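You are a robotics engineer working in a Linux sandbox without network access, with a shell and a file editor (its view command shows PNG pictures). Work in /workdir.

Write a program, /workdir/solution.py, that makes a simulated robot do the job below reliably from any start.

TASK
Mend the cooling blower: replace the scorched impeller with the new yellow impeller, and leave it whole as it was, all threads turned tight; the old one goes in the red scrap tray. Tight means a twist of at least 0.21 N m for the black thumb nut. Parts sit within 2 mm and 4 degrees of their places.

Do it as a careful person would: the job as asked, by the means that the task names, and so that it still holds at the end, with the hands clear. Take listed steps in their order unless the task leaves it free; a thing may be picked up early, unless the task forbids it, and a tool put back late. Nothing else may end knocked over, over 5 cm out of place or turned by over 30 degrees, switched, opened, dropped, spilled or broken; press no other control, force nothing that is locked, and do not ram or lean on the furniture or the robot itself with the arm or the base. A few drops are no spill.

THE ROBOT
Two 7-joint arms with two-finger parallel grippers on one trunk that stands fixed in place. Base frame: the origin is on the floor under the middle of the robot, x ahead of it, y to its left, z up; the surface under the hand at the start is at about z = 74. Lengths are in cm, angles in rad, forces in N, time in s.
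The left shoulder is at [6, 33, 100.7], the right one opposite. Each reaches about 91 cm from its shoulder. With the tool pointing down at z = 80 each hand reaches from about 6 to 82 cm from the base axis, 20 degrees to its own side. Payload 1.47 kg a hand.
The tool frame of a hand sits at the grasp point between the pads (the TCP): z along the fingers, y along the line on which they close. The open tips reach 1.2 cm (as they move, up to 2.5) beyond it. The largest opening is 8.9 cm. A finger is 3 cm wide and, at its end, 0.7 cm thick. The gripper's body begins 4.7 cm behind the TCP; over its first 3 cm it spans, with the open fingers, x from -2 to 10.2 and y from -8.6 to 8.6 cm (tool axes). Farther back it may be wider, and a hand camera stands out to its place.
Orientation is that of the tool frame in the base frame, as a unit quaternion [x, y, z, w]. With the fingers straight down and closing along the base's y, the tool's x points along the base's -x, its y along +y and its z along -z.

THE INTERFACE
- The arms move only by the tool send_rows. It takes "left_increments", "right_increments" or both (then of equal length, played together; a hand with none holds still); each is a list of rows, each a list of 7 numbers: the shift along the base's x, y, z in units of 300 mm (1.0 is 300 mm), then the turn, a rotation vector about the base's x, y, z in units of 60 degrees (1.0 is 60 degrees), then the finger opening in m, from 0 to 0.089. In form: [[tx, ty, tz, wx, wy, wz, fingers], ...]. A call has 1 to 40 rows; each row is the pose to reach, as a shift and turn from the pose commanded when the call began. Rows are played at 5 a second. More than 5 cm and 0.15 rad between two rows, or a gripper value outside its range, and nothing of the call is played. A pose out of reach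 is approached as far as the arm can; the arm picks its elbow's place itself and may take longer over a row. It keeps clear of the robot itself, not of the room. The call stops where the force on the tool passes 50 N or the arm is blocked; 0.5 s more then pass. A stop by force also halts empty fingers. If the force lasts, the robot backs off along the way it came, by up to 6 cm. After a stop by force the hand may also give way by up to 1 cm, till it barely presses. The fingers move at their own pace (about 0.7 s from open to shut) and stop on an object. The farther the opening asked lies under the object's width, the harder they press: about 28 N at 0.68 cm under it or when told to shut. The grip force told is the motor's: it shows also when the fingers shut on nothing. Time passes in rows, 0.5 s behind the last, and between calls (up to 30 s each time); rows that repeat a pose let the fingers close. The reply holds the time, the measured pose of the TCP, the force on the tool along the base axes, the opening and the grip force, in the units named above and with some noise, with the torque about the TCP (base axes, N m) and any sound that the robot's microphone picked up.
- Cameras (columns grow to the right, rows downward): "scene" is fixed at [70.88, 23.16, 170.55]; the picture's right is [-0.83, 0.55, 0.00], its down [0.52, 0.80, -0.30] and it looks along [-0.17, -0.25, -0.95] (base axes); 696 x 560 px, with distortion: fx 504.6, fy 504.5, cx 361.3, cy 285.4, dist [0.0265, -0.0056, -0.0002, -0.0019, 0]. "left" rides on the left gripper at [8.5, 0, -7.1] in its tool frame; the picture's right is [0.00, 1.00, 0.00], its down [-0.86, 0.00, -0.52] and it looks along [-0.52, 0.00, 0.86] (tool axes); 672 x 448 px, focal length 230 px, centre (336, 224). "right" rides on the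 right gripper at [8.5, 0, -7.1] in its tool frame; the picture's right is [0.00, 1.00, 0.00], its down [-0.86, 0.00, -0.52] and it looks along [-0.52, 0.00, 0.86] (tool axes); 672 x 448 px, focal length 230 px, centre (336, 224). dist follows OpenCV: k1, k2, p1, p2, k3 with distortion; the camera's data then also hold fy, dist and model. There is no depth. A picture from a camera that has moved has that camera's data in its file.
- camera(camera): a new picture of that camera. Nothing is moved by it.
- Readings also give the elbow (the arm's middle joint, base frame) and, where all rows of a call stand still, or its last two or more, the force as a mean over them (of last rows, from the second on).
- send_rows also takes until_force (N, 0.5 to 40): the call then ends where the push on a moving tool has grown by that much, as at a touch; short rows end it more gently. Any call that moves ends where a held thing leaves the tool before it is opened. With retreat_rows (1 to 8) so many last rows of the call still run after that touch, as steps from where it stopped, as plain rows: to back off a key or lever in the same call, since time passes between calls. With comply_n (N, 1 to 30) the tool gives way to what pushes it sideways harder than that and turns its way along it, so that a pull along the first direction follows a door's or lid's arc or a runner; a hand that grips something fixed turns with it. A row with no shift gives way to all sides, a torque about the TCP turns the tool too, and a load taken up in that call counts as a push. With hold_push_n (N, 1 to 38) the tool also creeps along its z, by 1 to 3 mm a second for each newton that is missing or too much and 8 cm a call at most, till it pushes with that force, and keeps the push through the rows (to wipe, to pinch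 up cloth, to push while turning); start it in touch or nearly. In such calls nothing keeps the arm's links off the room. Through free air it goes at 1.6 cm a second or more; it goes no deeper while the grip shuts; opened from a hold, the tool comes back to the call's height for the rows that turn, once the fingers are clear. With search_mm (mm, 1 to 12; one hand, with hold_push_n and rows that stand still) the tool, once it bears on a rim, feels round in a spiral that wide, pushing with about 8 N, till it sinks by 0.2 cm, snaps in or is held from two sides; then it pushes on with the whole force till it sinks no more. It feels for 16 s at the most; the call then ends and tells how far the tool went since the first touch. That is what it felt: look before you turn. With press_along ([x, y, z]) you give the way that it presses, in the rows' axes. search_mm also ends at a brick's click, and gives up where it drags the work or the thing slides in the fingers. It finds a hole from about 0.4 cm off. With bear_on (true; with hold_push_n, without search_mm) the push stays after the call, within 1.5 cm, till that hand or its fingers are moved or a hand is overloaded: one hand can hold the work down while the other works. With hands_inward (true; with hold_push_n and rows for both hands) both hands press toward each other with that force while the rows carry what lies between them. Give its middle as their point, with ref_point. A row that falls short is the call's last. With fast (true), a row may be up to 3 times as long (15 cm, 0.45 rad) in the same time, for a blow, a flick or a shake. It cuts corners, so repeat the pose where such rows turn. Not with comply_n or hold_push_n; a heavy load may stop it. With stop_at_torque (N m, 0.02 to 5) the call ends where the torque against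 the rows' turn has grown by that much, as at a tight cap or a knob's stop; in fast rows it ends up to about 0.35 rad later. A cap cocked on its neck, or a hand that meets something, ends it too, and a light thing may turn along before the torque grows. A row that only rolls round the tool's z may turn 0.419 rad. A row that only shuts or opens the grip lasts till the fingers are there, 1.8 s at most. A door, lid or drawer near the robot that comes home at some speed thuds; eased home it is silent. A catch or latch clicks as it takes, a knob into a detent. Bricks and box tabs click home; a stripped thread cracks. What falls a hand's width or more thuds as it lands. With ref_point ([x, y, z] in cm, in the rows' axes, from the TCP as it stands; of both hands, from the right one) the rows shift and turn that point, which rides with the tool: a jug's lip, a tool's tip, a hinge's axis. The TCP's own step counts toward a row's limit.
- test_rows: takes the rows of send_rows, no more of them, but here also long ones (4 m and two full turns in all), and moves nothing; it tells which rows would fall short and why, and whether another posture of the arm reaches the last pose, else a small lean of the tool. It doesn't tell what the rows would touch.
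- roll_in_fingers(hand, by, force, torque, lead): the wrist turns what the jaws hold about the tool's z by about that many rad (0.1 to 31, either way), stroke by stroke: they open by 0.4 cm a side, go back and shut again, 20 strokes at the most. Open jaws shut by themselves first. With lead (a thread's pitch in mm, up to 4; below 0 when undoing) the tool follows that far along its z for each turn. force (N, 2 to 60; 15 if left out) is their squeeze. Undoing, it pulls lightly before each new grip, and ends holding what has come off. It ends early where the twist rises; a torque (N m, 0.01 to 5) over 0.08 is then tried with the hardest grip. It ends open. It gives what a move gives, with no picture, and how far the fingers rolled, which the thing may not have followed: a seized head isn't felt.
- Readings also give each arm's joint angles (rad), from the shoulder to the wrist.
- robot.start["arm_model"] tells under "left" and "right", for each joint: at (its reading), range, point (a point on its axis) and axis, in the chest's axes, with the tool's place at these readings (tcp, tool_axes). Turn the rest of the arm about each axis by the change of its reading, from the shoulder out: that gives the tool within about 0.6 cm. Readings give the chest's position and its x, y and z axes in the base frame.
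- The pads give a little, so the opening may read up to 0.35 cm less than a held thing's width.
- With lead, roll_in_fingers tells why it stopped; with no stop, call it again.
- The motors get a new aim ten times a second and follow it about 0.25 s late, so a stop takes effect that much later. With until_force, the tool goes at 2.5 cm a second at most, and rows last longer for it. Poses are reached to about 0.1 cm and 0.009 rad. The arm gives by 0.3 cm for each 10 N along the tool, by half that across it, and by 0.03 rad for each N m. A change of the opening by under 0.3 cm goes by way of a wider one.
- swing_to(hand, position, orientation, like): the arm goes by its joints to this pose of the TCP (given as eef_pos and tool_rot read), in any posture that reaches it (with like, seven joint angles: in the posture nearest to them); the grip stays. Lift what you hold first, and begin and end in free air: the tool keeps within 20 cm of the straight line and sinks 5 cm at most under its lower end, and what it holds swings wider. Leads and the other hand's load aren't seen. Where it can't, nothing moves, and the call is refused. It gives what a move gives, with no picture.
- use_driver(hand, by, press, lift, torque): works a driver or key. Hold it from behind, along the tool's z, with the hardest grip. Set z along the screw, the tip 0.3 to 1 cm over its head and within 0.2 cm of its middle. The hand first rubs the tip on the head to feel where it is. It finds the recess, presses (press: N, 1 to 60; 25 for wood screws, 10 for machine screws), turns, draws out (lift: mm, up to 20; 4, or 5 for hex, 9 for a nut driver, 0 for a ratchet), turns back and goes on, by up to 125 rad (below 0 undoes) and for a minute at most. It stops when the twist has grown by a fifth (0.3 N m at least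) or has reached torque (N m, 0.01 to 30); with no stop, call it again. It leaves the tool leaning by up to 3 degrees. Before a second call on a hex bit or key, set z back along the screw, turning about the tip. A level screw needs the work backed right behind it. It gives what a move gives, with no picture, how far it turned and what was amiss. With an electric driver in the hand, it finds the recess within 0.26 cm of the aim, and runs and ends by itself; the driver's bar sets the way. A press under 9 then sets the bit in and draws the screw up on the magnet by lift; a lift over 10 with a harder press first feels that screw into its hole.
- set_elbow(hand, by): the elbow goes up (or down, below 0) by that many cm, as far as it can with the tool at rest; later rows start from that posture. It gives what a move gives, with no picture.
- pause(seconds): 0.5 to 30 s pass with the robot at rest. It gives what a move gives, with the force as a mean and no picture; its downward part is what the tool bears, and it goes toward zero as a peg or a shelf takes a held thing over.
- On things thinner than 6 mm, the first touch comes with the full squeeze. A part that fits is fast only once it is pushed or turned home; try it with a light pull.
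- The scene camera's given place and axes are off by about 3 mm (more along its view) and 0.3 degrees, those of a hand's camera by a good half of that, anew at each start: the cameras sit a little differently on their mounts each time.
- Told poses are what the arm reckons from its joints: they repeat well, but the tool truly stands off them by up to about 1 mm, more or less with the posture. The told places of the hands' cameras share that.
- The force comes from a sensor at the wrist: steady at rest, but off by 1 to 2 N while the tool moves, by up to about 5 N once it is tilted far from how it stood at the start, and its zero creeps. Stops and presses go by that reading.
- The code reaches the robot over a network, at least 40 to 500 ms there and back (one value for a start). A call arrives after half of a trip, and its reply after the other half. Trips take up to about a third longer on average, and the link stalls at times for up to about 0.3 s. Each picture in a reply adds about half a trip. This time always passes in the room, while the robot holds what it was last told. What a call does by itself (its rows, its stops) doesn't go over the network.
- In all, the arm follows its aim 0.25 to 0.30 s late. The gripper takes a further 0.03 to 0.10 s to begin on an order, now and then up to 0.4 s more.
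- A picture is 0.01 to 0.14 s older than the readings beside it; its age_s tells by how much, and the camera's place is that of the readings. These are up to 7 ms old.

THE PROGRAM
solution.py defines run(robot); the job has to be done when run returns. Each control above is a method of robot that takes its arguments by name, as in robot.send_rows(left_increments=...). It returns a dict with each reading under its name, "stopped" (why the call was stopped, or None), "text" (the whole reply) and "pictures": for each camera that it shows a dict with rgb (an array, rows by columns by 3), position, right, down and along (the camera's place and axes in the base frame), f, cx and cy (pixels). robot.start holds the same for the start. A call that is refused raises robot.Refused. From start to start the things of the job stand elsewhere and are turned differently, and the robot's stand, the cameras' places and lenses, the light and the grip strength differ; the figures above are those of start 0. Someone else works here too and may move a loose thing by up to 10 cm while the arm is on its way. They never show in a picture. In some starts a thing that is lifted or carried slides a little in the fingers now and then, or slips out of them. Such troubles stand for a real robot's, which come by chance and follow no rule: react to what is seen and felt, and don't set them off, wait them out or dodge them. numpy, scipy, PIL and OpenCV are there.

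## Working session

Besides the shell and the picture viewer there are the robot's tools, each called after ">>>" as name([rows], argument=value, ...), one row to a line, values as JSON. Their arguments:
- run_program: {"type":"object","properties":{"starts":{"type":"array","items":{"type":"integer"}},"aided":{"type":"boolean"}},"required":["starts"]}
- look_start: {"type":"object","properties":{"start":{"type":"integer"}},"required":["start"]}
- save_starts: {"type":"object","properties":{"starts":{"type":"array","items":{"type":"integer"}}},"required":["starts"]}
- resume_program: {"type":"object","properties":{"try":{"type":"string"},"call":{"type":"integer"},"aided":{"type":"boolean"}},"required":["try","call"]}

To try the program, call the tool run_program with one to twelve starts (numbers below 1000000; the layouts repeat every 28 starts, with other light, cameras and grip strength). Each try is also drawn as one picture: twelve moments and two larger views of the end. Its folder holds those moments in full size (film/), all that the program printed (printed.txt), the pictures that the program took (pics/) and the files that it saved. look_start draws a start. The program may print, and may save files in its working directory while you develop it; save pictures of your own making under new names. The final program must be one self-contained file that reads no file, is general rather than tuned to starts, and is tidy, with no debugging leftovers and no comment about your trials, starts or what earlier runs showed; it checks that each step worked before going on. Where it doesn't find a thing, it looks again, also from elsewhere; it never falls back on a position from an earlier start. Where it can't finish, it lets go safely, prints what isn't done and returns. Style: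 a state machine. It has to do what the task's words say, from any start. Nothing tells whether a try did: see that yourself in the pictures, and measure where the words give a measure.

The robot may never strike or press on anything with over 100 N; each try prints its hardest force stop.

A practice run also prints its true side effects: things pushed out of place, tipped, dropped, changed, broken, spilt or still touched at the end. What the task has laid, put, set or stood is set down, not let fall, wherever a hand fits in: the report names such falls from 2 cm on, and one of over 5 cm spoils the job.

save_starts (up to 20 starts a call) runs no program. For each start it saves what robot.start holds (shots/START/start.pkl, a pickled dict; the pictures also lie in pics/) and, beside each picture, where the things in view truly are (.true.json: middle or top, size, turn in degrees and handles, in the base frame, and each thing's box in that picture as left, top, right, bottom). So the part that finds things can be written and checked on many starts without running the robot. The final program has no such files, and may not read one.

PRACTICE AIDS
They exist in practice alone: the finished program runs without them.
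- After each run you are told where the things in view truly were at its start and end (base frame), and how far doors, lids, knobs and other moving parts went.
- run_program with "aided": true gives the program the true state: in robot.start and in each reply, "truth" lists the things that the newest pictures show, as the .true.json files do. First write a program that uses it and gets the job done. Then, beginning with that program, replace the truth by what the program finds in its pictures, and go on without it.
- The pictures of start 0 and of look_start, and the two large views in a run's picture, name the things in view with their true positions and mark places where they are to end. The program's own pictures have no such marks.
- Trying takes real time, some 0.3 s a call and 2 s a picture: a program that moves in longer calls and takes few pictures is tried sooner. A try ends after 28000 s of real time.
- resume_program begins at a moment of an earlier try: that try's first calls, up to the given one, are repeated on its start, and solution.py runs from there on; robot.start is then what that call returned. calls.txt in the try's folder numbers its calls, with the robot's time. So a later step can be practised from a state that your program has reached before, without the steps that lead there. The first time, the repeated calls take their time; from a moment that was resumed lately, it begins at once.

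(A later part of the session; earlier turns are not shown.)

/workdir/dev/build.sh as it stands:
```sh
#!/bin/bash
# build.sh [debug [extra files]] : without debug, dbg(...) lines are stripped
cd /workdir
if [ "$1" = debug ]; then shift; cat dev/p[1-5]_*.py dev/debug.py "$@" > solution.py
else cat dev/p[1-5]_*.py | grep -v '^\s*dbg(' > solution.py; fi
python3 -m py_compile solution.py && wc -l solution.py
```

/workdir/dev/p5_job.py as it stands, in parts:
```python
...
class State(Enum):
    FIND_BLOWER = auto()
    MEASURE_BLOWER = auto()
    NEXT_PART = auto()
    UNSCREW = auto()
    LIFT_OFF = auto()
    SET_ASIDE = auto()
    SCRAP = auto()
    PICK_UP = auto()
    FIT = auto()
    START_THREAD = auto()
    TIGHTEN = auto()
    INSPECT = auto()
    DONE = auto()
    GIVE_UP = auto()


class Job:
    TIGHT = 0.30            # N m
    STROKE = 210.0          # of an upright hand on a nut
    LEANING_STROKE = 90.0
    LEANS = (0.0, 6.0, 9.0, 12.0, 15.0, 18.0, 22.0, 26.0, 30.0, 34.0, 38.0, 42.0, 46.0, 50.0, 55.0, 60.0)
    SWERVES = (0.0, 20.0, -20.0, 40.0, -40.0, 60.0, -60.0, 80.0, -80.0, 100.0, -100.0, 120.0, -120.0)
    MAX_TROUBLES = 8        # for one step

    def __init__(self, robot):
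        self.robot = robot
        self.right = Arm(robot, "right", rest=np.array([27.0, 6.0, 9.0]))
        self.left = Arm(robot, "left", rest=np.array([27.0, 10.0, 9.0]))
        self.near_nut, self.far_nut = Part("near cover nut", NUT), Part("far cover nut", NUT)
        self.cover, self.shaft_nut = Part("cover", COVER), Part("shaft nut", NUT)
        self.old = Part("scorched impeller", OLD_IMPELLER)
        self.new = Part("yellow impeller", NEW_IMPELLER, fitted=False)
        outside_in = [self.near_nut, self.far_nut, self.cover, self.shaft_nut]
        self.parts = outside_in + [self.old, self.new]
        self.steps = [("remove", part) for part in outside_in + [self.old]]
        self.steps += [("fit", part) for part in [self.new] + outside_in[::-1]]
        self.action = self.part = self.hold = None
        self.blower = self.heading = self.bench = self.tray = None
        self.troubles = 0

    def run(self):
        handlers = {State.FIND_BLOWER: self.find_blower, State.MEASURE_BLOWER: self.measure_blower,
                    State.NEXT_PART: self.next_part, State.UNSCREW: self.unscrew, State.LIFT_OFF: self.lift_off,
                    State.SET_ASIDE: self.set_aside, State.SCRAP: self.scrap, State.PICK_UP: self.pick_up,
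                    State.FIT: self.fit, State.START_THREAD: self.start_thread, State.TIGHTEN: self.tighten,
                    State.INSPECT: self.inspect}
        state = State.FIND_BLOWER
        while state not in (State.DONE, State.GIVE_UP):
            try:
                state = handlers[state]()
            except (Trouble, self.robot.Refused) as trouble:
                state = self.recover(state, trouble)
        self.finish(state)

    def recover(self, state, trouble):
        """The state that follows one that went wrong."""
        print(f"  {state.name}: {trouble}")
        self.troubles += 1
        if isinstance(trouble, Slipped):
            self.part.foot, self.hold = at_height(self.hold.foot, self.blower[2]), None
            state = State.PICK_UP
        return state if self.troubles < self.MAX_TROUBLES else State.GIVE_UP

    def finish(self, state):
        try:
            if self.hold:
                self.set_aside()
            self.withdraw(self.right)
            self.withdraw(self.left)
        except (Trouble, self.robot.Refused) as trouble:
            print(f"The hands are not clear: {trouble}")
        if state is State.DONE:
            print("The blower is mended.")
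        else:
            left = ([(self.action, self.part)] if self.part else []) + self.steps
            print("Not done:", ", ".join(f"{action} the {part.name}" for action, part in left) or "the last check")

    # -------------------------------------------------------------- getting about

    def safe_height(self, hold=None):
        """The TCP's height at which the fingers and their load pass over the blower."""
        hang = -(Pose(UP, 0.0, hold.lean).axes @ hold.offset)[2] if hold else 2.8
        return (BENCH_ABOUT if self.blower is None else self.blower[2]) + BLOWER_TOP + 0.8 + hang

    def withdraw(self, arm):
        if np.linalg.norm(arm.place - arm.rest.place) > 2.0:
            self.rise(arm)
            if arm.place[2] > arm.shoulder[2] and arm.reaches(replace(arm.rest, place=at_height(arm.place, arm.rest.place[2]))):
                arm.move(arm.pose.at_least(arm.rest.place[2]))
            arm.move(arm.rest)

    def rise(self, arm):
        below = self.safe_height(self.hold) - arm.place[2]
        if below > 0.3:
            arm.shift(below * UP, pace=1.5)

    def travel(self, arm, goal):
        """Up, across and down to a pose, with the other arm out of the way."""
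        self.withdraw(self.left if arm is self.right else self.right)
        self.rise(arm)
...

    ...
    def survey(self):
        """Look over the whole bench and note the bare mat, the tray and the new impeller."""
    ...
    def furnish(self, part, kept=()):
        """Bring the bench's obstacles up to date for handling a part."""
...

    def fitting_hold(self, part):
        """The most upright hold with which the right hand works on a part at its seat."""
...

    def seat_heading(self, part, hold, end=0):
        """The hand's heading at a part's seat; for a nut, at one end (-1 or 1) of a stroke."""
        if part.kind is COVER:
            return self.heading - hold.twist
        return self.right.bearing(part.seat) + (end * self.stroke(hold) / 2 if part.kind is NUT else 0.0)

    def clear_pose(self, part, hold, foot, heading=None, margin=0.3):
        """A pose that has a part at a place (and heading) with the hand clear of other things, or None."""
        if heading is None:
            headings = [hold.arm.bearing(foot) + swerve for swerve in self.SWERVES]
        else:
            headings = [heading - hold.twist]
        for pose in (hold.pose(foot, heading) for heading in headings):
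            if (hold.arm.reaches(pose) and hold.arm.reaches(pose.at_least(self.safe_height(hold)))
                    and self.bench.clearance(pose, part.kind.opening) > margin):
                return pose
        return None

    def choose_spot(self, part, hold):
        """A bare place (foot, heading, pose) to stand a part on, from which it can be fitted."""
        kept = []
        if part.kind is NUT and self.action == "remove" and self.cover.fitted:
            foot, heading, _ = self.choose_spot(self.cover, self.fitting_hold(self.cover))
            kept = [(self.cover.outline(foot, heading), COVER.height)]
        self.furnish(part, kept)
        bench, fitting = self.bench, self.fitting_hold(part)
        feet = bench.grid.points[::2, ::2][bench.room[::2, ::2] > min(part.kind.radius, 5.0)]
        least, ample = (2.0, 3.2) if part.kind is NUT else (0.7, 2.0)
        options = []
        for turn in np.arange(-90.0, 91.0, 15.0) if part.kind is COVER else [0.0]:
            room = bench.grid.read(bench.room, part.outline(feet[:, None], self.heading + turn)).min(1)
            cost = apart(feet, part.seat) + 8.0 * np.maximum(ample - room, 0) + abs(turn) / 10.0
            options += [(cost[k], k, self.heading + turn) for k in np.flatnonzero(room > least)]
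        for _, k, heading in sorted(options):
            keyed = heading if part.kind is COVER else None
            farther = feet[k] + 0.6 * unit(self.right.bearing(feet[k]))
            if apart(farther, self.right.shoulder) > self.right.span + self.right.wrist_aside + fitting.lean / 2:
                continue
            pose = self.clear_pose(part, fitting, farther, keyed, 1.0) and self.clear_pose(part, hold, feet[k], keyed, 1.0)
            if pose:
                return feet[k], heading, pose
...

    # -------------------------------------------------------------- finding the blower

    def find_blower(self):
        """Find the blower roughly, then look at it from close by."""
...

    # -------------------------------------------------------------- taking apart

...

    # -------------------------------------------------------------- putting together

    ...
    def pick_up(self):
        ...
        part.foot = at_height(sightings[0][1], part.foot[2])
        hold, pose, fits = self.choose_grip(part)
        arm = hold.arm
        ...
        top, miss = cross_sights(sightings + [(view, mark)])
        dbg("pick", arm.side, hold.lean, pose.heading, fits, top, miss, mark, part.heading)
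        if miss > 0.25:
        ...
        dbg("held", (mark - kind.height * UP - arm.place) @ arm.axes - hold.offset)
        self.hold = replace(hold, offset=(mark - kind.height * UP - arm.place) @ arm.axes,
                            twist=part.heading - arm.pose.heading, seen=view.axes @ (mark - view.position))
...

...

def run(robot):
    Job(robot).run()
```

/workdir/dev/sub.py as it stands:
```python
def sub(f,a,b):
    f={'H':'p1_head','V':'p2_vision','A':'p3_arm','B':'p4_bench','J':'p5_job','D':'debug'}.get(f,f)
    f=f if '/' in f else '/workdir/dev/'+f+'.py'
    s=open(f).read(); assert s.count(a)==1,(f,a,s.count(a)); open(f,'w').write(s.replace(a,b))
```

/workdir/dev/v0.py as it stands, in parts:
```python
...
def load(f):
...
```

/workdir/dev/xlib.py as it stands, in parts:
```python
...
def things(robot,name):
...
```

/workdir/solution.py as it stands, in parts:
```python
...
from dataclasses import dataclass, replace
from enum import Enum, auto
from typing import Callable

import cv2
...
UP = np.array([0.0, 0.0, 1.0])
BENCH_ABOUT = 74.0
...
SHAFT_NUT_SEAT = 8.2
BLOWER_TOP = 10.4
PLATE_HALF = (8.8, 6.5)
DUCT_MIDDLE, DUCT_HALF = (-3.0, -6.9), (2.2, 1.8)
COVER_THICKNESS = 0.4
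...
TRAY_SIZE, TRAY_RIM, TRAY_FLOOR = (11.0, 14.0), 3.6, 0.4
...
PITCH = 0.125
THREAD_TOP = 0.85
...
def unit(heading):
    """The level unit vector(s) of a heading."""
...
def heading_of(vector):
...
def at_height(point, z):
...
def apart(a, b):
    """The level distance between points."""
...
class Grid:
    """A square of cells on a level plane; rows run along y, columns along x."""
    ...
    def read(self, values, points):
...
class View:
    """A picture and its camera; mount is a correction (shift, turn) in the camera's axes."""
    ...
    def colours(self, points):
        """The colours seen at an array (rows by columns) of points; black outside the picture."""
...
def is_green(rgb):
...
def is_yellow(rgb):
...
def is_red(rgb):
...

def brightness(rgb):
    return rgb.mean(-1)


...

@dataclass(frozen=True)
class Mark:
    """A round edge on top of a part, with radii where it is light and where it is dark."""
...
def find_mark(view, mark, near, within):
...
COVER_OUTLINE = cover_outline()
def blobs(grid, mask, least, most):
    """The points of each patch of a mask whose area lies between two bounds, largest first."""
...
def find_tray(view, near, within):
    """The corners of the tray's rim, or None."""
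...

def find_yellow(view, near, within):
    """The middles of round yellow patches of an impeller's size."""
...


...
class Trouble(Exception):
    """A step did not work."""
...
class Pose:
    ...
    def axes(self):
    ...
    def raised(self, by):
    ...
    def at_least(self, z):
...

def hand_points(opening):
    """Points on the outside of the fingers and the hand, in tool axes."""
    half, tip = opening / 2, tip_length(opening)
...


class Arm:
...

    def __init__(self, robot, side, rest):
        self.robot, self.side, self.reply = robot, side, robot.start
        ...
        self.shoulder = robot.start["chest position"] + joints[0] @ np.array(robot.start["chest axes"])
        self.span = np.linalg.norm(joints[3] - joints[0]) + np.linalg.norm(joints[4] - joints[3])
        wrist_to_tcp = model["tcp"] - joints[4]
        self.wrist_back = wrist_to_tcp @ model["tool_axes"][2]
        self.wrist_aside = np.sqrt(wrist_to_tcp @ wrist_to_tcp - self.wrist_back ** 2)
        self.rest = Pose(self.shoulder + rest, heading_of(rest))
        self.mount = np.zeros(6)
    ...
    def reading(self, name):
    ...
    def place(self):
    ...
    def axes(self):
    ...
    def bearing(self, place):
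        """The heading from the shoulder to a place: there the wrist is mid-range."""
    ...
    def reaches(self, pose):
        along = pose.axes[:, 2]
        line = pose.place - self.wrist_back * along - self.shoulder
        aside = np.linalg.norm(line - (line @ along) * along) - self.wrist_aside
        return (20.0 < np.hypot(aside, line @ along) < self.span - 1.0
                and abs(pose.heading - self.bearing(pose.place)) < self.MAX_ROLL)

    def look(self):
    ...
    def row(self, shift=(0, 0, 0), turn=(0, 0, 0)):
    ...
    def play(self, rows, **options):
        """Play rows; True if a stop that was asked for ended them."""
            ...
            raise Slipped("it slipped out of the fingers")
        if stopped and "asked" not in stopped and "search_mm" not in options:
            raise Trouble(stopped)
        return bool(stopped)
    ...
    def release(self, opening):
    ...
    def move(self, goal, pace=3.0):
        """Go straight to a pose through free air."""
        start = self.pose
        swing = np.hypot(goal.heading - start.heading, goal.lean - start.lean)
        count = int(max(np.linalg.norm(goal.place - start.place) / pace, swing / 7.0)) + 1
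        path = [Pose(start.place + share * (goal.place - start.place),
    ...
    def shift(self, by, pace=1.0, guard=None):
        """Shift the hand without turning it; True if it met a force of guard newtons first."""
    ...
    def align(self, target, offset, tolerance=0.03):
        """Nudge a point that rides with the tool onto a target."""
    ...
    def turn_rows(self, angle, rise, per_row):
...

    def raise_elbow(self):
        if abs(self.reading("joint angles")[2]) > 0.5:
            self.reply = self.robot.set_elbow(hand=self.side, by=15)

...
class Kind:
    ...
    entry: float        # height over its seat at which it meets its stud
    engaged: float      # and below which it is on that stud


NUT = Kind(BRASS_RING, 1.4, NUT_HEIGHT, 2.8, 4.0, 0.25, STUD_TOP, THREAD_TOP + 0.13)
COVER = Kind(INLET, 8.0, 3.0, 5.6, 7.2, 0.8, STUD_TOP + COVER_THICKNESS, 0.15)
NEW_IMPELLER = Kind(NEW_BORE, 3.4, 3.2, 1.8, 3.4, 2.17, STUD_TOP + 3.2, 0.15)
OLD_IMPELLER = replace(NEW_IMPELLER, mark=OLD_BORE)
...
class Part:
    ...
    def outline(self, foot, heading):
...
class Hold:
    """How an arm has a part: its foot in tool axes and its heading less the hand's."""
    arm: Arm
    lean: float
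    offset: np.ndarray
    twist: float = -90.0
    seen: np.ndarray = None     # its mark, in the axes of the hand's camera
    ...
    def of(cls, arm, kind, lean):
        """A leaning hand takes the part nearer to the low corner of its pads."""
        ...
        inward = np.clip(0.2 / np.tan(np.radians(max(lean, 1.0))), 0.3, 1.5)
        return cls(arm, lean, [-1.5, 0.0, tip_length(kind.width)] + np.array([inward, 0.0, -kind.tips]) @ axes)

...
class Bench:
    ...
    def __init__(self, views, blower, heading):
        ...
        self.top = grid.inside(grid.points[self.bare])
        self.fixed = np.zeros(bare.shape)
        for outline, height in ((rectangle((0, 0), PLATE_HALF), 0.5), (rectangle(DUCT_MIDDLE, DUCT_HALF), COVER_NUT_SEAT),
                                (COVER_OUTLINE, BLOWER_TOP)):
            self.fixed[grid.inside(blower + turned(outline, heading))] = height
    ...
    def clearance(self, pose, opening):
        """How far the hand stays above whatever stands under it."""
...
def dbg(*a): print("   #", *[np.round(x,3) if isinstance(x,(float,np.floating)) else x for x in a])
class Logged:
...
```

```bash
cd /workdir && cp -r dev /tmp/dev_v1 && python3 - <<'E'
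import sys; sys.path.insert(0,'dev')
from sub import sub
sub('H','from enum import Enum, auto\n','from enum import Enum, auto\nfrom functools import cache\n')
sub('H','BLOWER_TOP = 10.4\n','OPEN_TOP, CLOSED_TOP = 9.7, 10.4\n')
sub('A','''@dataclass(frozen=True)
class Pose:''','''class Blocked(Trouble):
    """The arm has met something."""


@dataclass(frozen=True)
class Pose:''')
sub('A','def hand_points(opening):','@cache\ndef hand_points(opening):')
sub('A','''    def __init__(self, robot, side, rest):''','''    def __init__(self, robot, side, rest, rest_heading):''')
sub('A','''        self.span = np.linalg.norm(joints[3] - joints[0]) + np.linalg.norm(joints[4] - joints[3])
''','''        self.upper_arm, self.forearm = np.linalg.norm(joints[3] - joints[0]), np.linalg.norm(joints[4] - joints[3])
        self.crook = np.arccos((joints[4] - joints[3]) @ model["axis"][4] / self.forearm)
''')
sub('A','self.rest = Pose(self.shoulder + rest, heading_of(rest))','self.rest = Pose(self.shoulder + rest, rest_heading)')
sub('A','''        along = pose.axes[:, 2]
        line = pose.place - self.wrist_back * along - self.shoulder
        aside = np.linalg.norm(line - (line @ along) * along) - self.wrist_aside
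        return (20.0 < np.hypot(aside, line @ along) < self.span - 1.0
                and abs(pose.heading - self.bearing(pose.place)) < self.MAX_ROLL)
''','''        """Whether the arm takes a pose with its elbow up, where it is clear of the room."""
        along = pose.axes[:, 2]
        wrist = pose.place - self.wrist_back * along - self.shoulder
        aside = wrist - (wrist @ along) * along
        wrist -= self.wrist_aside * aside / np.linalg.norm(aside)
        stretch, swerve = np.linalg.norm(wrist), pose.heading - self.bearing(pose.place)
        if not 20.0 < stretch < self.upper_arm + self.forearm - 1.0 or abs(swerve) > self.MAX_ROLL:
            return False
        slope = np.arccos((self.forearm ** 2 + stretch ** 2 - self.upper_arm ** 2) / (2 * self.forearm * stretch))
        forward, sideways, _ = pose.lean * unit(swerve)
        bend = 90.0 - forward - np.degrees(slope + self.crook - np.arcsin(wrist[2] / stretch))
        return abs(sideways) < max(0.8 * bend, 4.0)
''')
sub('A','''        if stopped and "asked" not in stopped and "search_mm" not in options:
''','''        if stopped and "blocked" in stopped:
            raise Blocked(stopped)
        if stopped and "asked" not in stopped and "search_mm" not in options:
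''')
sub('A','''        """Go straight to a pose through free air."""
        start = self.pose
''','''        """Go straight to a pose through free air."""
        self.raise_elbow()
        start = self.pose
''')
sub('A','''    def raise_elbow(self):
        if abs(self.reading("joint angles")[2]) > 0.5:
''','''    def raise_elbow(self, tolerance=6.0):
        """Bring the elbow back up if it has swung so far to one side."""
        if abs((self.reading("elbow") - self.shoulder) @ unit(self.bearing(self.place) + 90.0)) > tolerance:
''')
sub('B','''    engaged: float      # and below which it is on that stud
''','''    engaged: float      # and below which it is on that stud
    sag: float          # room under it while it is carried, in case it slides in the fingers
''')
sub('B','THREAD_TOP + 0.13)','THREAD_TOP + 0.13, 1.2)')
sub('B','STUD_TOP + COVER_THICKNESS, 0.15)','STUD_TOP + COVER_THICKNESS, 0.15, 3.6)')
sub('B','STUD_TOP + 3.2, 0.15)','STUD_TOP + 3.2, 0.15, 1.6)')
sub('B','(COVER_OUTLINE, BLOWER_TOP)','(COVER_OUTLINE, CLOSED_TOP)')
sub('B','''        self.fixed = np.zeros(bare.shape)
''','''        self.from_edge = grid.step * ndimage.distance_transform_edt(self.top)
        self.fixed = np.zeros(bare.shape)
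''')
sub('B','''    arm: Arm
    lean: float
''','''    arm: Arm
    kind: Kind
    lean: float
''')
sub('B','return cls(arm, lean, [','return cls(arm, kind, lean, [')
sub('V','''def find_yellow(''','''def tray_has_moved(view, tray):
    """Whether there is mat inside the rim that the tray had, or red outside it."""
    grid = Grid(tray.mean(0), 13.0, 0.2)
    rgb, inside = view.colours(grid.points), grid.inside(tray)
    changed = is_green(rgb) & ndimage.binary_erosion(inside, iterations=3)
    changed |= is_red(rgb) & ~ndimage.binary_dilation(inside, iterations=6)
    return bool(blobs(grid, changed, 6, np.inf))


def tray_is_filled(view, tray):
    """Whether something of an impeller's size lies in the tray."""
    grid = Grid(tray.mean(0), 10.0, 0.2)
    inside = ndimage.binary_erosion(grid.inside(tray), iterations=3)
    return bool(blobs(grid, inside & is_scorched(view.colours(grid.points)), 12, 70))


def find_yellow(''')
sub('V','''def brightness(rgb):''','''def is_scorched(rgb):
    r, g, b = np.moveaxis(rgb, -1, 0)
    return (r > g) & (g > 0.5 * r) & (r < 130) & ~is_yellow(rgb)


def brightness(rgb):''')
E
python3 - <<'E'
s=open('/workdir/dev/p5_job.py').read()
a=s.index('    def recover(self, state, trouble):'); b=s.index('    def travel(self, arm, goal):')
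s=s[:a]+'''    def recover(self, state, trouble):
        """Note a trouble; gives the state to go on with."""
        print(f"  {state.name}: {trouble}")
        self.troubles += 3 if isinstance(trouble, Blocked) else 1
        if isinstance(trouble, Slipped):
            self.part.foot, self.hold = at_height(self.hold.foot, self.blower[2]), None
            state = State.PICK_UP
        return state if self.troubles < self.MAX_TROUBLES else State.GIVE_UP

    def finish(self, state):
        """Put down what is held, clear the hands and tell how far the job got."""
        for step in (self.set_aside, self.let_go, self.clear_hands):
            try:
                if self.hold or step == self.clear_hands:
                    step()
            except (Trouble, self.robot.Refused) as trouble:
                self.recover(state, trouble)
        if state is State.DONE:
            print("The blower is mended.")
        else:
            left = ([(self.action, self.part)] if self.part else []) + self.steps
            print("Not done:", ", ".join(f"{action} the {part.name}" for action, part in left) or "the last check")

    def let_go(self):
        arm = self.hold.arm
        while self.hold.foot[2] > self.blower[2] and not arm.shift(-2.0 * UP, pace=0.2, guard=4.0):
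            pass
        arm.release(self.part.kind.opening)
        self.hold = None

    # -------------------------------------------------------------- getting about

    def safe_height(self, hold=None):
        """The TCP's height at which the fingers and their load pass over the blower."""
        hang = hold.kind.sag - (Pose(UP, 0.0, hold.lean).axes @ hold.offset)[2] if hold else 3.8
        bench = BENCH_ABOUT if self.blower is None else self.blower[2]
        return bench + (CLOSED_TOP if self.cover.fitted else OPEN_TOP) + hang

    def clear_hands(self):
        self.withdraw(self.left)
        self.withdraw(self.right)

    def withdraw(self, arm):
        if np.linalg.norm(arm.place - arm.rest.place) > 2.0 or abs(arm.pose.heading - arm.rest.heading) > 10.0:
            self.rise(arm)
            stretch = apart(arm.rest.place, arm.shoulder) * unit(arm.bearing(arm.place))
            arm.move(Pose(at_height(arm.shoulder + stretch, arm.rest.place[2]), arm.pose.heading))
            arm.move(arm.rest)

    def rise(self, arm):
        below = self.safe_height(self.hold) - arm.place[2]
        if below > 0.3:
            arm.shift(below * UP, pace=1.5)

'''+s[b:]
s=s.replace('''rest=np.array([27.0, 6.0, 9.0]))''','''rest=[43.0, 14.0, 9.0], rest_heading=-30.0)''').replace('''rest=np.array([27.0, 10.0, 9.0]))''','''rest=[34.0, 10.0, 9.0], rest_heading=60.0)''')

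a=s.index('    def fitting_hold(self, part):'); b=s.index('    # -------------------------------------------------------------- finding the blower')
s=s[:a]+'''    def seat_heading(self, part, hold, end=0):
        """The hand's heading at a part's seat; for a nut, at one end (-1 or 1) of a stroke."""
        if part.kind is COVER:
            return self.heading - hold.twist
        return self.right.bearing(part.seat) + (end * self.stroke(hold) / 2 if part.kind is NUT else 0.0)

    def gets_to(self, hold, pose):
        """Whether an arm can bring its hand down to a pose while the other one rests."""
        other = self.left if hold.arm is self.right else self.right
        return (hold.arm.reaches(pose) and hold.arm.reaches(pose.at_least(self.safe_height(hold)))
                and apart(pose.place, other.rest.place) > 22.0)

    def can_fit(self, part, hold):
        return hold.arm is self.right and all(
            self.gets_to(hold, hold.pose(part.seat, self.seat_heading(part, hold, end))) for end in (-1, 1))

    def fitting_hold(self, part):
        """The most upright hold with which the right hand works on a part at its seat."""
        for hold in (Hold.of(self.right, part.kind, lean) for lean in self.LEANS):
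            if self.can_fit(part, hold):
                return hold
        raise Trouble(f"the {part.name} is out of reach")

    def clear_poses(self, hold, foot, headings, margin):
        """Those poses for a part at a place that keep the hand clear of other things."""
        for pose in (hold.pose(foot, heading) for heading in headings):
            if self.gets_to(hold, pose) and self.bench.clearance(pose, hold.kind.opening) > margin:
                yield pose

    def grips(self, kind, arm, leans, foot, heading, margin):
        """The (hold, pose) pairs with which an arm can take a part that stands at a place."""
        headings = [heading + 90.0, heading - 90.0] if kind is COVER else []
        headings += list(arm.bearing(foot) + self.SWERVES)
        for hold in (Hold.of(arm, kind, lean) for lean in leans):
            for pose in self.clear_poses(hold, foot, headings, margin):
                yield replace(hold, twist=heading - pose.heading), pose

    def choose_grip(self, part):
        """The hold and pose for taking a loose part: if possible, a hold that will do for fitting it."""
        self.furnish(part)
        for margin in (0.3, -0.5, -3.5):
            grips = [grip for arm in (self.right, self.left)
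                     for grip in self.grips(part.kind, arm, self.LEANS, part.foot, part.heading, margin)]
            if grips:
                return min(grips, key=lambda grip: grip[0].lean + 25.0 * (not self.can_fit(part, grip[0])))
        raise Trouble(f"no hand gets at the {part.name}")

    def choose_spot(self, part, hold):
        """A bare place (foot, heading, pose) to stand a part on, from which it can be fitted."""
        kept = []
        if part.kind is NUT and self.action == "remove" and self.cover.fitted:
            foot, heading, _ = self.choose_spot(self.cover, self.fitting_hold(self.cover))
            kept = [(self.cover.outline(foot, heading), COVER.height)]
        self.furnish(part, kept)
        bench, kind, right = self.bench, part.kind, self.right
        lean = max(self.fitting_hold(part).lean, 15.0 * (part is self.new))
        reach = right.upper_arm + right.forearm + right.wrist_aside + lean / 2
        open_mat = (bench.room > min(kind.radius, 5.0)) & (apart(bench.grid.points, right.shoulder) < reach)
        feet = bench.grid.points[::2, ::2][open_mat[::2, ::2]]
        way = apart(feet, part.seat) + np.maximum(12.0 - bench.grid.read(bench.from_edge, feet), 0)
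        least, ample = (2.0, 3.2) if kind is NUT else (0.7, 2.0)
        options = []
        for turn in np.arange(-180.0, 180.0, 15.0) if kind is COVER else [0.0]:
            room = bench.grid.read(bench.room, part.outline(feet[:, None], self.heading + turn)).min(1)
            cost = way + 8.0 * np.maximum(ample - room, 0) + abs(turn) / 10.0
            options += [(cost[k], k, self.heading + turn) for k in np.flatnonzero(room > least)]
        for _, k, heading in sorted(options):
            headings = [heading - hold.twist] if kind is COVER else hold.arm.bearing(feet[k]) + self.SWERVES
            pose = next(self.clear_poses(hold, feet[k], headings, 1.0), None)
            later = self.grips(kind, right, [lean], feet[k] + 0.6 * unit(right.bearing(feet[k])), heading, 1.0)
            if pose and any(self.can_fit(part, grip) for grip, _ in later):
                return feet[k], heading, pose
        raise Trouble(f"there is no room for the {part.name}")

'''+s[b:]
s=s.replace('SWERVES = (0.0, 20.0, -20.0, 40.0, -40.0, 60.0, -60.0, 80.0, -80.0, 100.0, -100.0, 120.0, -120.0)','SWERVES = np.array([0.0, 20.0, -20.0, 40.0, -40.0, 60.0, -60.0, 80.0, -80.0, 100.0, -100.0, 120.0, -120.0])')
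s=s.replace('''        self.withdraw(self.left)
        self.withdraw(self.right)
        self.blower = ahead
''','''        self.right.raise_elbow(tolerance=2.0)
        self.clear_hands()
        self.blower = ahead
''')
s=s.replace("    TIGHT = 0.30            # N m\n","    TIGHT, TIGHT_ENOUGH = 0.29, 0.25     # N m\n")

a=s.index('    # -------------------------------------------------------------- taking apart'); b=s.index('    # -------------------------------------------------------------- putting together')
s=s[:a]+'''    # -------------------------------------------------------------- taking hold and letting go

    def height_on_stud(self, part):
        """How high over its seat the right hand's camera sees a part on its stud, or None."""
        view, top = self.right.look(), part.seat + part.kind.height * UP
        for rise in (0.0, 0.5, 1.0):
            mark = find_mark(view, part.kind.mark, top + rise * UP, 0.6)
            if mark is not None:
                ray = mark - view.position
                point = view.position + ray * ((top - view.position)[:2] @ ray[:2]) / (ray[:2] @ ray[:2])
                dbg("on stud", part.name, point - top)
                return point[2] - top[2] if apart(point, top) < 0.2 else None
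        return None

    def close_on(self, part, hold, foot):
        """From just over a part, bring the fingers down round it and shut them."""
        arm = hold.arm
        arm.align(at_height(foot, hold.foot[2]), hold.offset, 0.05)
        if arm.shift((foot[2] - hold.foot[2]) * UP, pace=0.3, guard=4.0) and hold.foot[2] > foot[2] + 0.3:
            arm.shift(UP)
            raise Trouble(f"the fingers met something over the {part.name}")
        if abs(arm.grip(0.0) - part.kind.width) > 0.35:
            arm.release(part.kind.opening)
            raise Trouble(f"the fingers missed the {part.name}")

    def grip_on_stud(self, part, end=0):
        """Take hold of a part that is on its stud; None if it is not there."""
        arm, hold = self.right, self.fitting_hold(part)
        arm.release(part.kind.opening)
        self.travel(arm, hold.pose(part.seat + 2.8 * UP, self.seat_heading(part, hold, end)))
        rise = self.height_on_stud(part)
        if rise is None and self.troubles:
            part.fitted, part.foot = False, at_height(part.seat, self.blower[2])
            return None
        self.close_on(part, hold, part.seat + (rise if rise and rise > 0.15 else 0.0) * UP)
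        return hold

    def take(self, hold, seen=None):
        """Lift the gripped part off whatever it stands on."""
        part, arm = self.part, hold.arm
        height = hold.foot[2]
        lift = max(part.seat[2] + part.kind.entry - height, 0.0) + 0.5 if apart(hold.foot, part.seat) < 1.0 else 1.0
        if arm.shift(lift * UP, pace=0.3, guard=15.0):
            arm.shift((height - hold.foot[2]) * UP, pace=0.2, guard=5.0)
            arm.release(part.kind.opening)
            raise Trouble(f"the {part.name} sticks")
        self.hold, arm.held_width = replace(hold, seen=seen), part.kind.width
        part.fitted, part.foot = False, None

    def see_load(self):
        """The held part's mark and how far it has slid from its place, or None and infinity."""
        hold = self.hold
        view = hold.arm.look()
        expected = hold.foot + hold.kind.height * UP if hold.seen is None else view.position + hold.seen @ view.axes
        mark = find_mark(view, hold.kind.mark, expected, 1.0)
        dbg("load", self.part.name, None if mark is None else (mark - expected) @ hold.arm.axes)
        return mark, np.inf if mark is None else apart(mark, expected)

    def set_down(self, foot):
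        """Lower the held part till it stands at the height of a place, and let go."""
        part, hold, arm = self.part, self.hold, self.hold.arm
        touched = arm.shift((foot[2] + 1.0 - hold.foot[2]) * UP, pace=0.25, guard=6.0)
        touched = touched or arm.shift(-1.8 * UP, pace=0.15, guard=3.0)
        short = hold.foot[2] - foot[2]
        if not touched or short > 2.4 or (short > 0.6 and self.see_load()[1] < 0.3):
            self.rise(arm)
            self.survey()
            raise Trouble(f"the {part.name} found no footing")
        part.foot, self.hold = at_height(hold.foot, foot[2]), None
        arm.release(part.kind.opening)
        self.rise(arm)

    # -------------------------------------------------------------- nuts

    def turn_nut(self, hold, angle, rise=0.0, per_row=None, rest=0, **options):
        """Turn the hand about the nut's stud; True if a stop ended the turn."""
        arm = hold.arm
        if hold.lean:
            options["ref_point"] = (arm.axes @ hold.offset).tolist()
        rows = arm.turn_rows(angle, rise, per_row or (8.0 if hold.lean else 23.5))
        return arm.play(rows + rows[-1:] * rest, **options)

    def regrip(self, hold, end, rise, squeeze):
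        """Let go of the nut, swing back to an end of the stroke and take it again, rise over its seat."""
        arm, nut = hold.arm, self.part
        arm.release(NUT.opening)
        self.turn_nut(hold, self.seat_heading(nut, hold, end) - arm.pose.heading)
        arm.raise_elbow(tolerance=8.0)
        arm.align(nut.seat + rise * UP, hold.offset, 0.1)
        if abs(arm.grip(max(NUT.width - squeeze, 0.0)) - NUT.width) > 0.3:
            arm.release(NUT.opening)
            raise Trouble(f"the fingers missed the {nut.name}")

    def is_threaded(self, arm):
        """Try the held nut with a light pull."""
        height = arm.place[2]
        arm.shift(0.6 * UP, pace=0.08, guard=4.0)
        return arm.place[2] < height + 0.15

    def unscrew(self):
        nut, arm = self.part, self.right
        self.survey()
        self.choose_spot(nut, self.fitting_hold(nut))
        hold = self.grip_on_stud(nut, -1)
        if not hold:
            return State.PICK_UP
        stroke = self.stroke(hold)
        lead = PITCH * stroke / 360.0
        self.turn_nut(hold, 15.0, per_row=3.0)
        self.turn_nut(hold, stroke - 15.0, lead)
        for rise in np.arange(hold.foot[2] - nut.seat[2], 2.0 * THREAD_TOP, lead):
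            self.regrip(hold, -1, min(rise, THREAD_TOP), 0.6)
            self.turn_nut(hold, stroke, lead)
            if rise + lead > 0.75 * THREAD_TOP and not self.is_threaded(arm):
                self.take(hold)
                return State.SET_ASIDE
        raise Trouble(f"the {nut.name} does not come off")

    def start_thread(self):
        """Turn the nut under a light push until a pull shows that its thread has taken."""
        nut, arm = self.part, self.right
        hold, self.hold, arm.held_width, nut.fitted = self.hold, None, None, True
        if not hold or hold.lean != self.fitting_hold(nut).lean:
            hold = self.grip_on_stud(nut, 1)
            if not hold:
                return State.PICK_UP
            if hold.foot[2] < nut.seat[2] + THREAD_TOP / 2:
                return State.RUN_DOWN
        stroke = self.stroke(hold)
        for _ in range(int(540.0 / stroke) + 1):
            self.turn_nut(hold, -stroke, per_row=8.0, hold_push_n=3.0, press_along=[0.0, 0.0, -1.0])
            dbg("started", hold.foot - nut.seat)
            if self.is_threaded(arm):
                return State.RUN_DOWN
            arm.shift(-1.0 * UP, pace=0.08, guard=3.0)
            if hold.foot[2] - nut.seat[2] > NUT.engaged:
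                break
            self.regrip(hold, 1, hold.foot[2] - nut.seat[2], 0.6)
        arm.grip(0.0)
        self.take(hold)
        return self.recover(State.SET_ASIDE, Trouble(f"the thread of the {nut.name} does not take"))

    def run_down(self):
        """Spin the nut with a light grip till it meets its seat."""
        hold = self.fitting_hold(self.part)
        stroke = self.stroke(hold)
        lead = PITCH * stroke / 360.0
        for rise in np.arange(min(hold.foot[2] - self.part.seat[2], THREAD_TOP), -0.4, -lead):
            self.regrip(hold, 1, max(rise, 0.0), 0.35)
            if self.turn_nut(hold, -stroke, -lead * (rise > 0), stop_at_torque=0.12) and rise < 0.3:
                dbg("met seat", rise)
                break
        return State.TIGHTEN

    def tighten(self):
        """Turn the nut in small steps with the hardest grip, reading the twist after each."""
        nut, arm, hold = self.part, self.right, self.fitting_hold(self.part)
        twists = [0.0, 0.0]
        for _ in range(4):
            self.regrip(hold, 1, 0.0, NUT.width)
            for _ in range(24):
                self.turn_nut(hold, -3.0, rest=2)
                about_stud = arm.reading("torque") - np.cross(arm.axes @ hold.offset / 100.0, arm.reading("contact_force"))
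                twists = sorted(twists + [about_stud[2]])
                if twists[-2] > self.TIGHT:
                    break
            if twists[-2] > self.TIGHT_ENOUGH:
                break
        else:
            raise Trouble(f"the {nut.name} does not get tight")
        arm.release(NUT.opening)
        arm.shift(2.8 * UP)
        rise = self.height_on_stud(nut)
        if rise is not None and rise > 0.25:
            return self.recover(State.UNSCREW, Trouble(f"the {nut.name} has jammed above its seat"))
        print(f"  tight at {twists[-2]:.2f} N m")
        return State.NEXT_PART

    # -------------------------------------------------------------- taking apart

    def lift_off(self):
        part = self.part
        self.survey()
        if part is not self.old:
            self.choose_spot(part, self.fitting_hold(part))
        elif self.tray is None:
            raise Trouble("the scrap tray is not in view")
        hold = self.grip_on_stud(part)
        if not hold:
            return State.PICK_UP
        self.take(hold)
        return State.SCRAP if part is self.old else State.SET_ASIDE

    def set_aside(self):
        foot, self.part.heading, pose = self.choose_spot(self.part, self.hold)
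        self.travel(self.hold.arm, pose.raised(5.0))
        self.set_down(foot)
        return State.PICK_UP if self.action == "fit" else State.NEXT_PART

    def scrap(self):
        hold, arm = self.hold, self.hold.arm
        foot = at_height(self.tray.mean(0), self.blower[2] + TRAY_FLOOR)
        self.furnish(self.old)
        pose = next(self.clear_poses(hold, foot, arm.bearing(foot) + self.SWERVES, 0.3), None)
        if not pose:
            self.set_aside()
            return self.recover(State.PICK_UP, Trouble("the hand does not get into the scrap tray"))
        self.travel(arm, pose.raised(TRAY_RIM + 2.0))
        if tray_has_moved(arm.look(), self.tray):
            self.survey()
            if apart(self.tray.mean(0), foot) > 1.0:
                raise Trouble("the scrap tray has been moved")
            dbg("tray false alarm")
            self.travel(arm, pose.raised(TRAY_RIM + 2.0))
        self.set_down(foot)
        return State.NEXT_PART if self.is_scrapped() else self.recover(State.PICK_UP, Trouble("the tray is empty"))

    def is_scrapped(self):
        return any(tray_is_filled(view, self.tray) for view in self.survey()[:2])

'''+s[b:]

s=s.replace("hold, pose, fits = self.choose_grip(part)","hold, pose = self.choose_grip(part)").replace("pose.heading, fits, top","pose.heading, self.can_fit(part, hold), top")
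a=s.index('        self.hold = replace(hold, offset=(mark - kind.height * UP - arm.place)'); b=s.index('def run(robot):')
s=s[:a]+'''        self.take(replace(hold, offset=(mark - kind.height * UP - arm.place) @ arm.axes,
                          twist=part.heading - arm.pose.heading), view.axes @ (mark - view.position))
        if self.action == "fit" and self.can_fit(part, hold):
            return State.FIT
        return State.SCRAP if part is self.old else State.SET_ASIDE

    def fit(self):
        """Bring the held part over its stud and lower it on."""
        part, kind, hold, arm = self.part, self.part.kind, self.hold, self.hold.arm
        self.travel(arm, hold.pose(part.seat, self.seat_heading(part, hold, 1)).at_least(self.safe_height(hold)))
        mark, slid = self.see_load()
        if slid > 0.08:
            return self.recover(State.SET_ASIDE, Trouble(f"the {part.name} has slid in the fingers"))
        self.hold = hold = replace(hold, offset=(at_height(mark, hold.foot[2]) - arm.place) @ arm.axes)
        over = part.seat + (kind.entry + 0.4) * UP
        if not arm.shift(over - hold.foot, pace=0.25, guard=4.0):
            arm.align(over, hold.offset)
            arm.shift(-1.2 * UP, pace=0.08, guard=3.0)
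        dbg("entry", hold.foot - part.seat)
        if max(kind.engaged, kind.entry - 0.5) < hold.foot[2] - part.seat[2] < kind.entry + 0.25:
            arm.play([arm.row()] * 3, hold_push_n=5.0, search_mm=3.0, press_along=[0.0, 0.0, -1.0])
            dbg("searched", hold.foot - part.seat)
        if kind is not NUT and hold.foot[2] - part.seat[2] < kind.entry - 0.3:
            arm.shift((part.seat[2] - 0.4 - hold.foot[2]) * UP, pace=0.15, guard=6.0)
        dbg("seated", hold.foot - part.seat)
        if hold.foot[2] - part.seat[2] > kind.engaged or apart(hold.foot, part.seat) > 0.35:
            self.take(hold)
            return self.recover(State.SET_ASIDE, Trouble(f"the {part.name} does not go on"))
        if kind is NUT:
            return State.START_THREAD
        self.hold, part.fitted = None, True
        arm.release(kind.opening)
        return State.CHECK_SEAT

    def check_seat(self):
        self.right.shift(2.8 * UP)
        rise = self.height_on_stud(self.part)
        if rise is None or rise > 0.2:
            return self.recover(State.LIFT_OFF, Trouble(f"the {self.part.name} does not sit home"))
        return State.NEXT_PART

    def inspect(self):
        """See that the scorched impeller still lies in the tray."""
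        if self.is_scrapped():
            return State.DONE
        self.action, self.part = "remove", self.old
        return self.recover(State.PICK_UP, Trouble("the tray is empty"))


'''+s[b:]
s=s.replace('''    START_THREAD = auto()
''','''    CHECK_SEAT = auto()
    START_THREAD = auto()
    RUN_DOWN = auto()
''')
a=s.index('        handlers = {'); b=s.index('        self.finish(state)')
s=s[:a]+'''        """Each state is a method of its name that gives the next state."""
        retry_from = {State.RUN_DOWN: State.START_THREAD, State.TIGHTEN: State.START_THREAD}
        state = State.FIND_BLOWER
        while state not in (State.DONE, State.GIVE_UP):
            if state in (State.SET_ASIDE, State.SCRAP, State.FIT) and not self.hold:
                state = State.LIFT_OFF if self.part.fitted else State.PICK_UP
            try:
                state = getattr(self, state.name.lower())()
            except (Trouble, self.robot.Refused) as trouble:
                state = self.recover(retry_from.get(state, state), trouble)
'''+s[b:]
s=s.replace('''        if below > 0.3:
            arm.shift(below * UP, pace=1.5)
''','''        if below > 0.3:
            if not self.hold and arm.opening < arm.reading("grip_width") - 0.15:
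                arm.release(arm.reading("grip_width") + 1.2)
            arm.shift(below * UP, pace=1.5)
''')
open('/workdir/dev/p5_job.py','w').write(s)
E
cat > dev/x_first.py <<'E'
def run(robot):
    j=Job(Logged(robot)); s=j.find_blower(); print("The found",j.blower,j.heading); j.clear_hands()
    print(" "*4200)
E
dev/build.sh debug dev/x_first.py
cat > /tmp/t2.py <<'E'
import sys,glob,json; sys.path.insert(0,'/workdir'); sys.path.insert(0,'/workdir/dev')
from solution import *
from v0 import load
for run in sorted(glob.glob('runs/009*')):
    out=''
    for f in sorted(glob.glob(run+'/pics/*_right.png')):
        p=load(f); v=View(p)
        if v.position[2]>112 and '000' not in f:
            t=find_tray(v,np.array([60,-8,77.6]),35)
            out+='-' if t is None else 'FT'[tray_is_filled(v,t)]+' m'[tray_has_moved(v,t)].strip()
    print(run,out)
E
python3 /tmp/t2.py
```

```text
1349 solution.py
runs/009_start0 F-FFFFFFFFFFT
runs/009_start11 F-FFFFFFFFFTTTT
runs/009_start13 F-FFFFFFFFFTT
runs/009_start2 F-FFFFFFFFF
runs/009_start25 F-FFFFFFFFF
runs/009_start27 F-FFFFFFFFFTT
runs/009_start5 F-FFFFFFFFFTT
runs/009_start8 F-FFFFFFFFFTTTTTTTTTTTTTTTTTTTTTTTTTTTTTTTTTTTTTTTTTT
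```

```bash
cd /workdir; dev/build.sh debug; python3 -m pyflakes solution.py 2>&1 | head
```

```text
1346 solution.py
python3.13: No module named pyflakes
```

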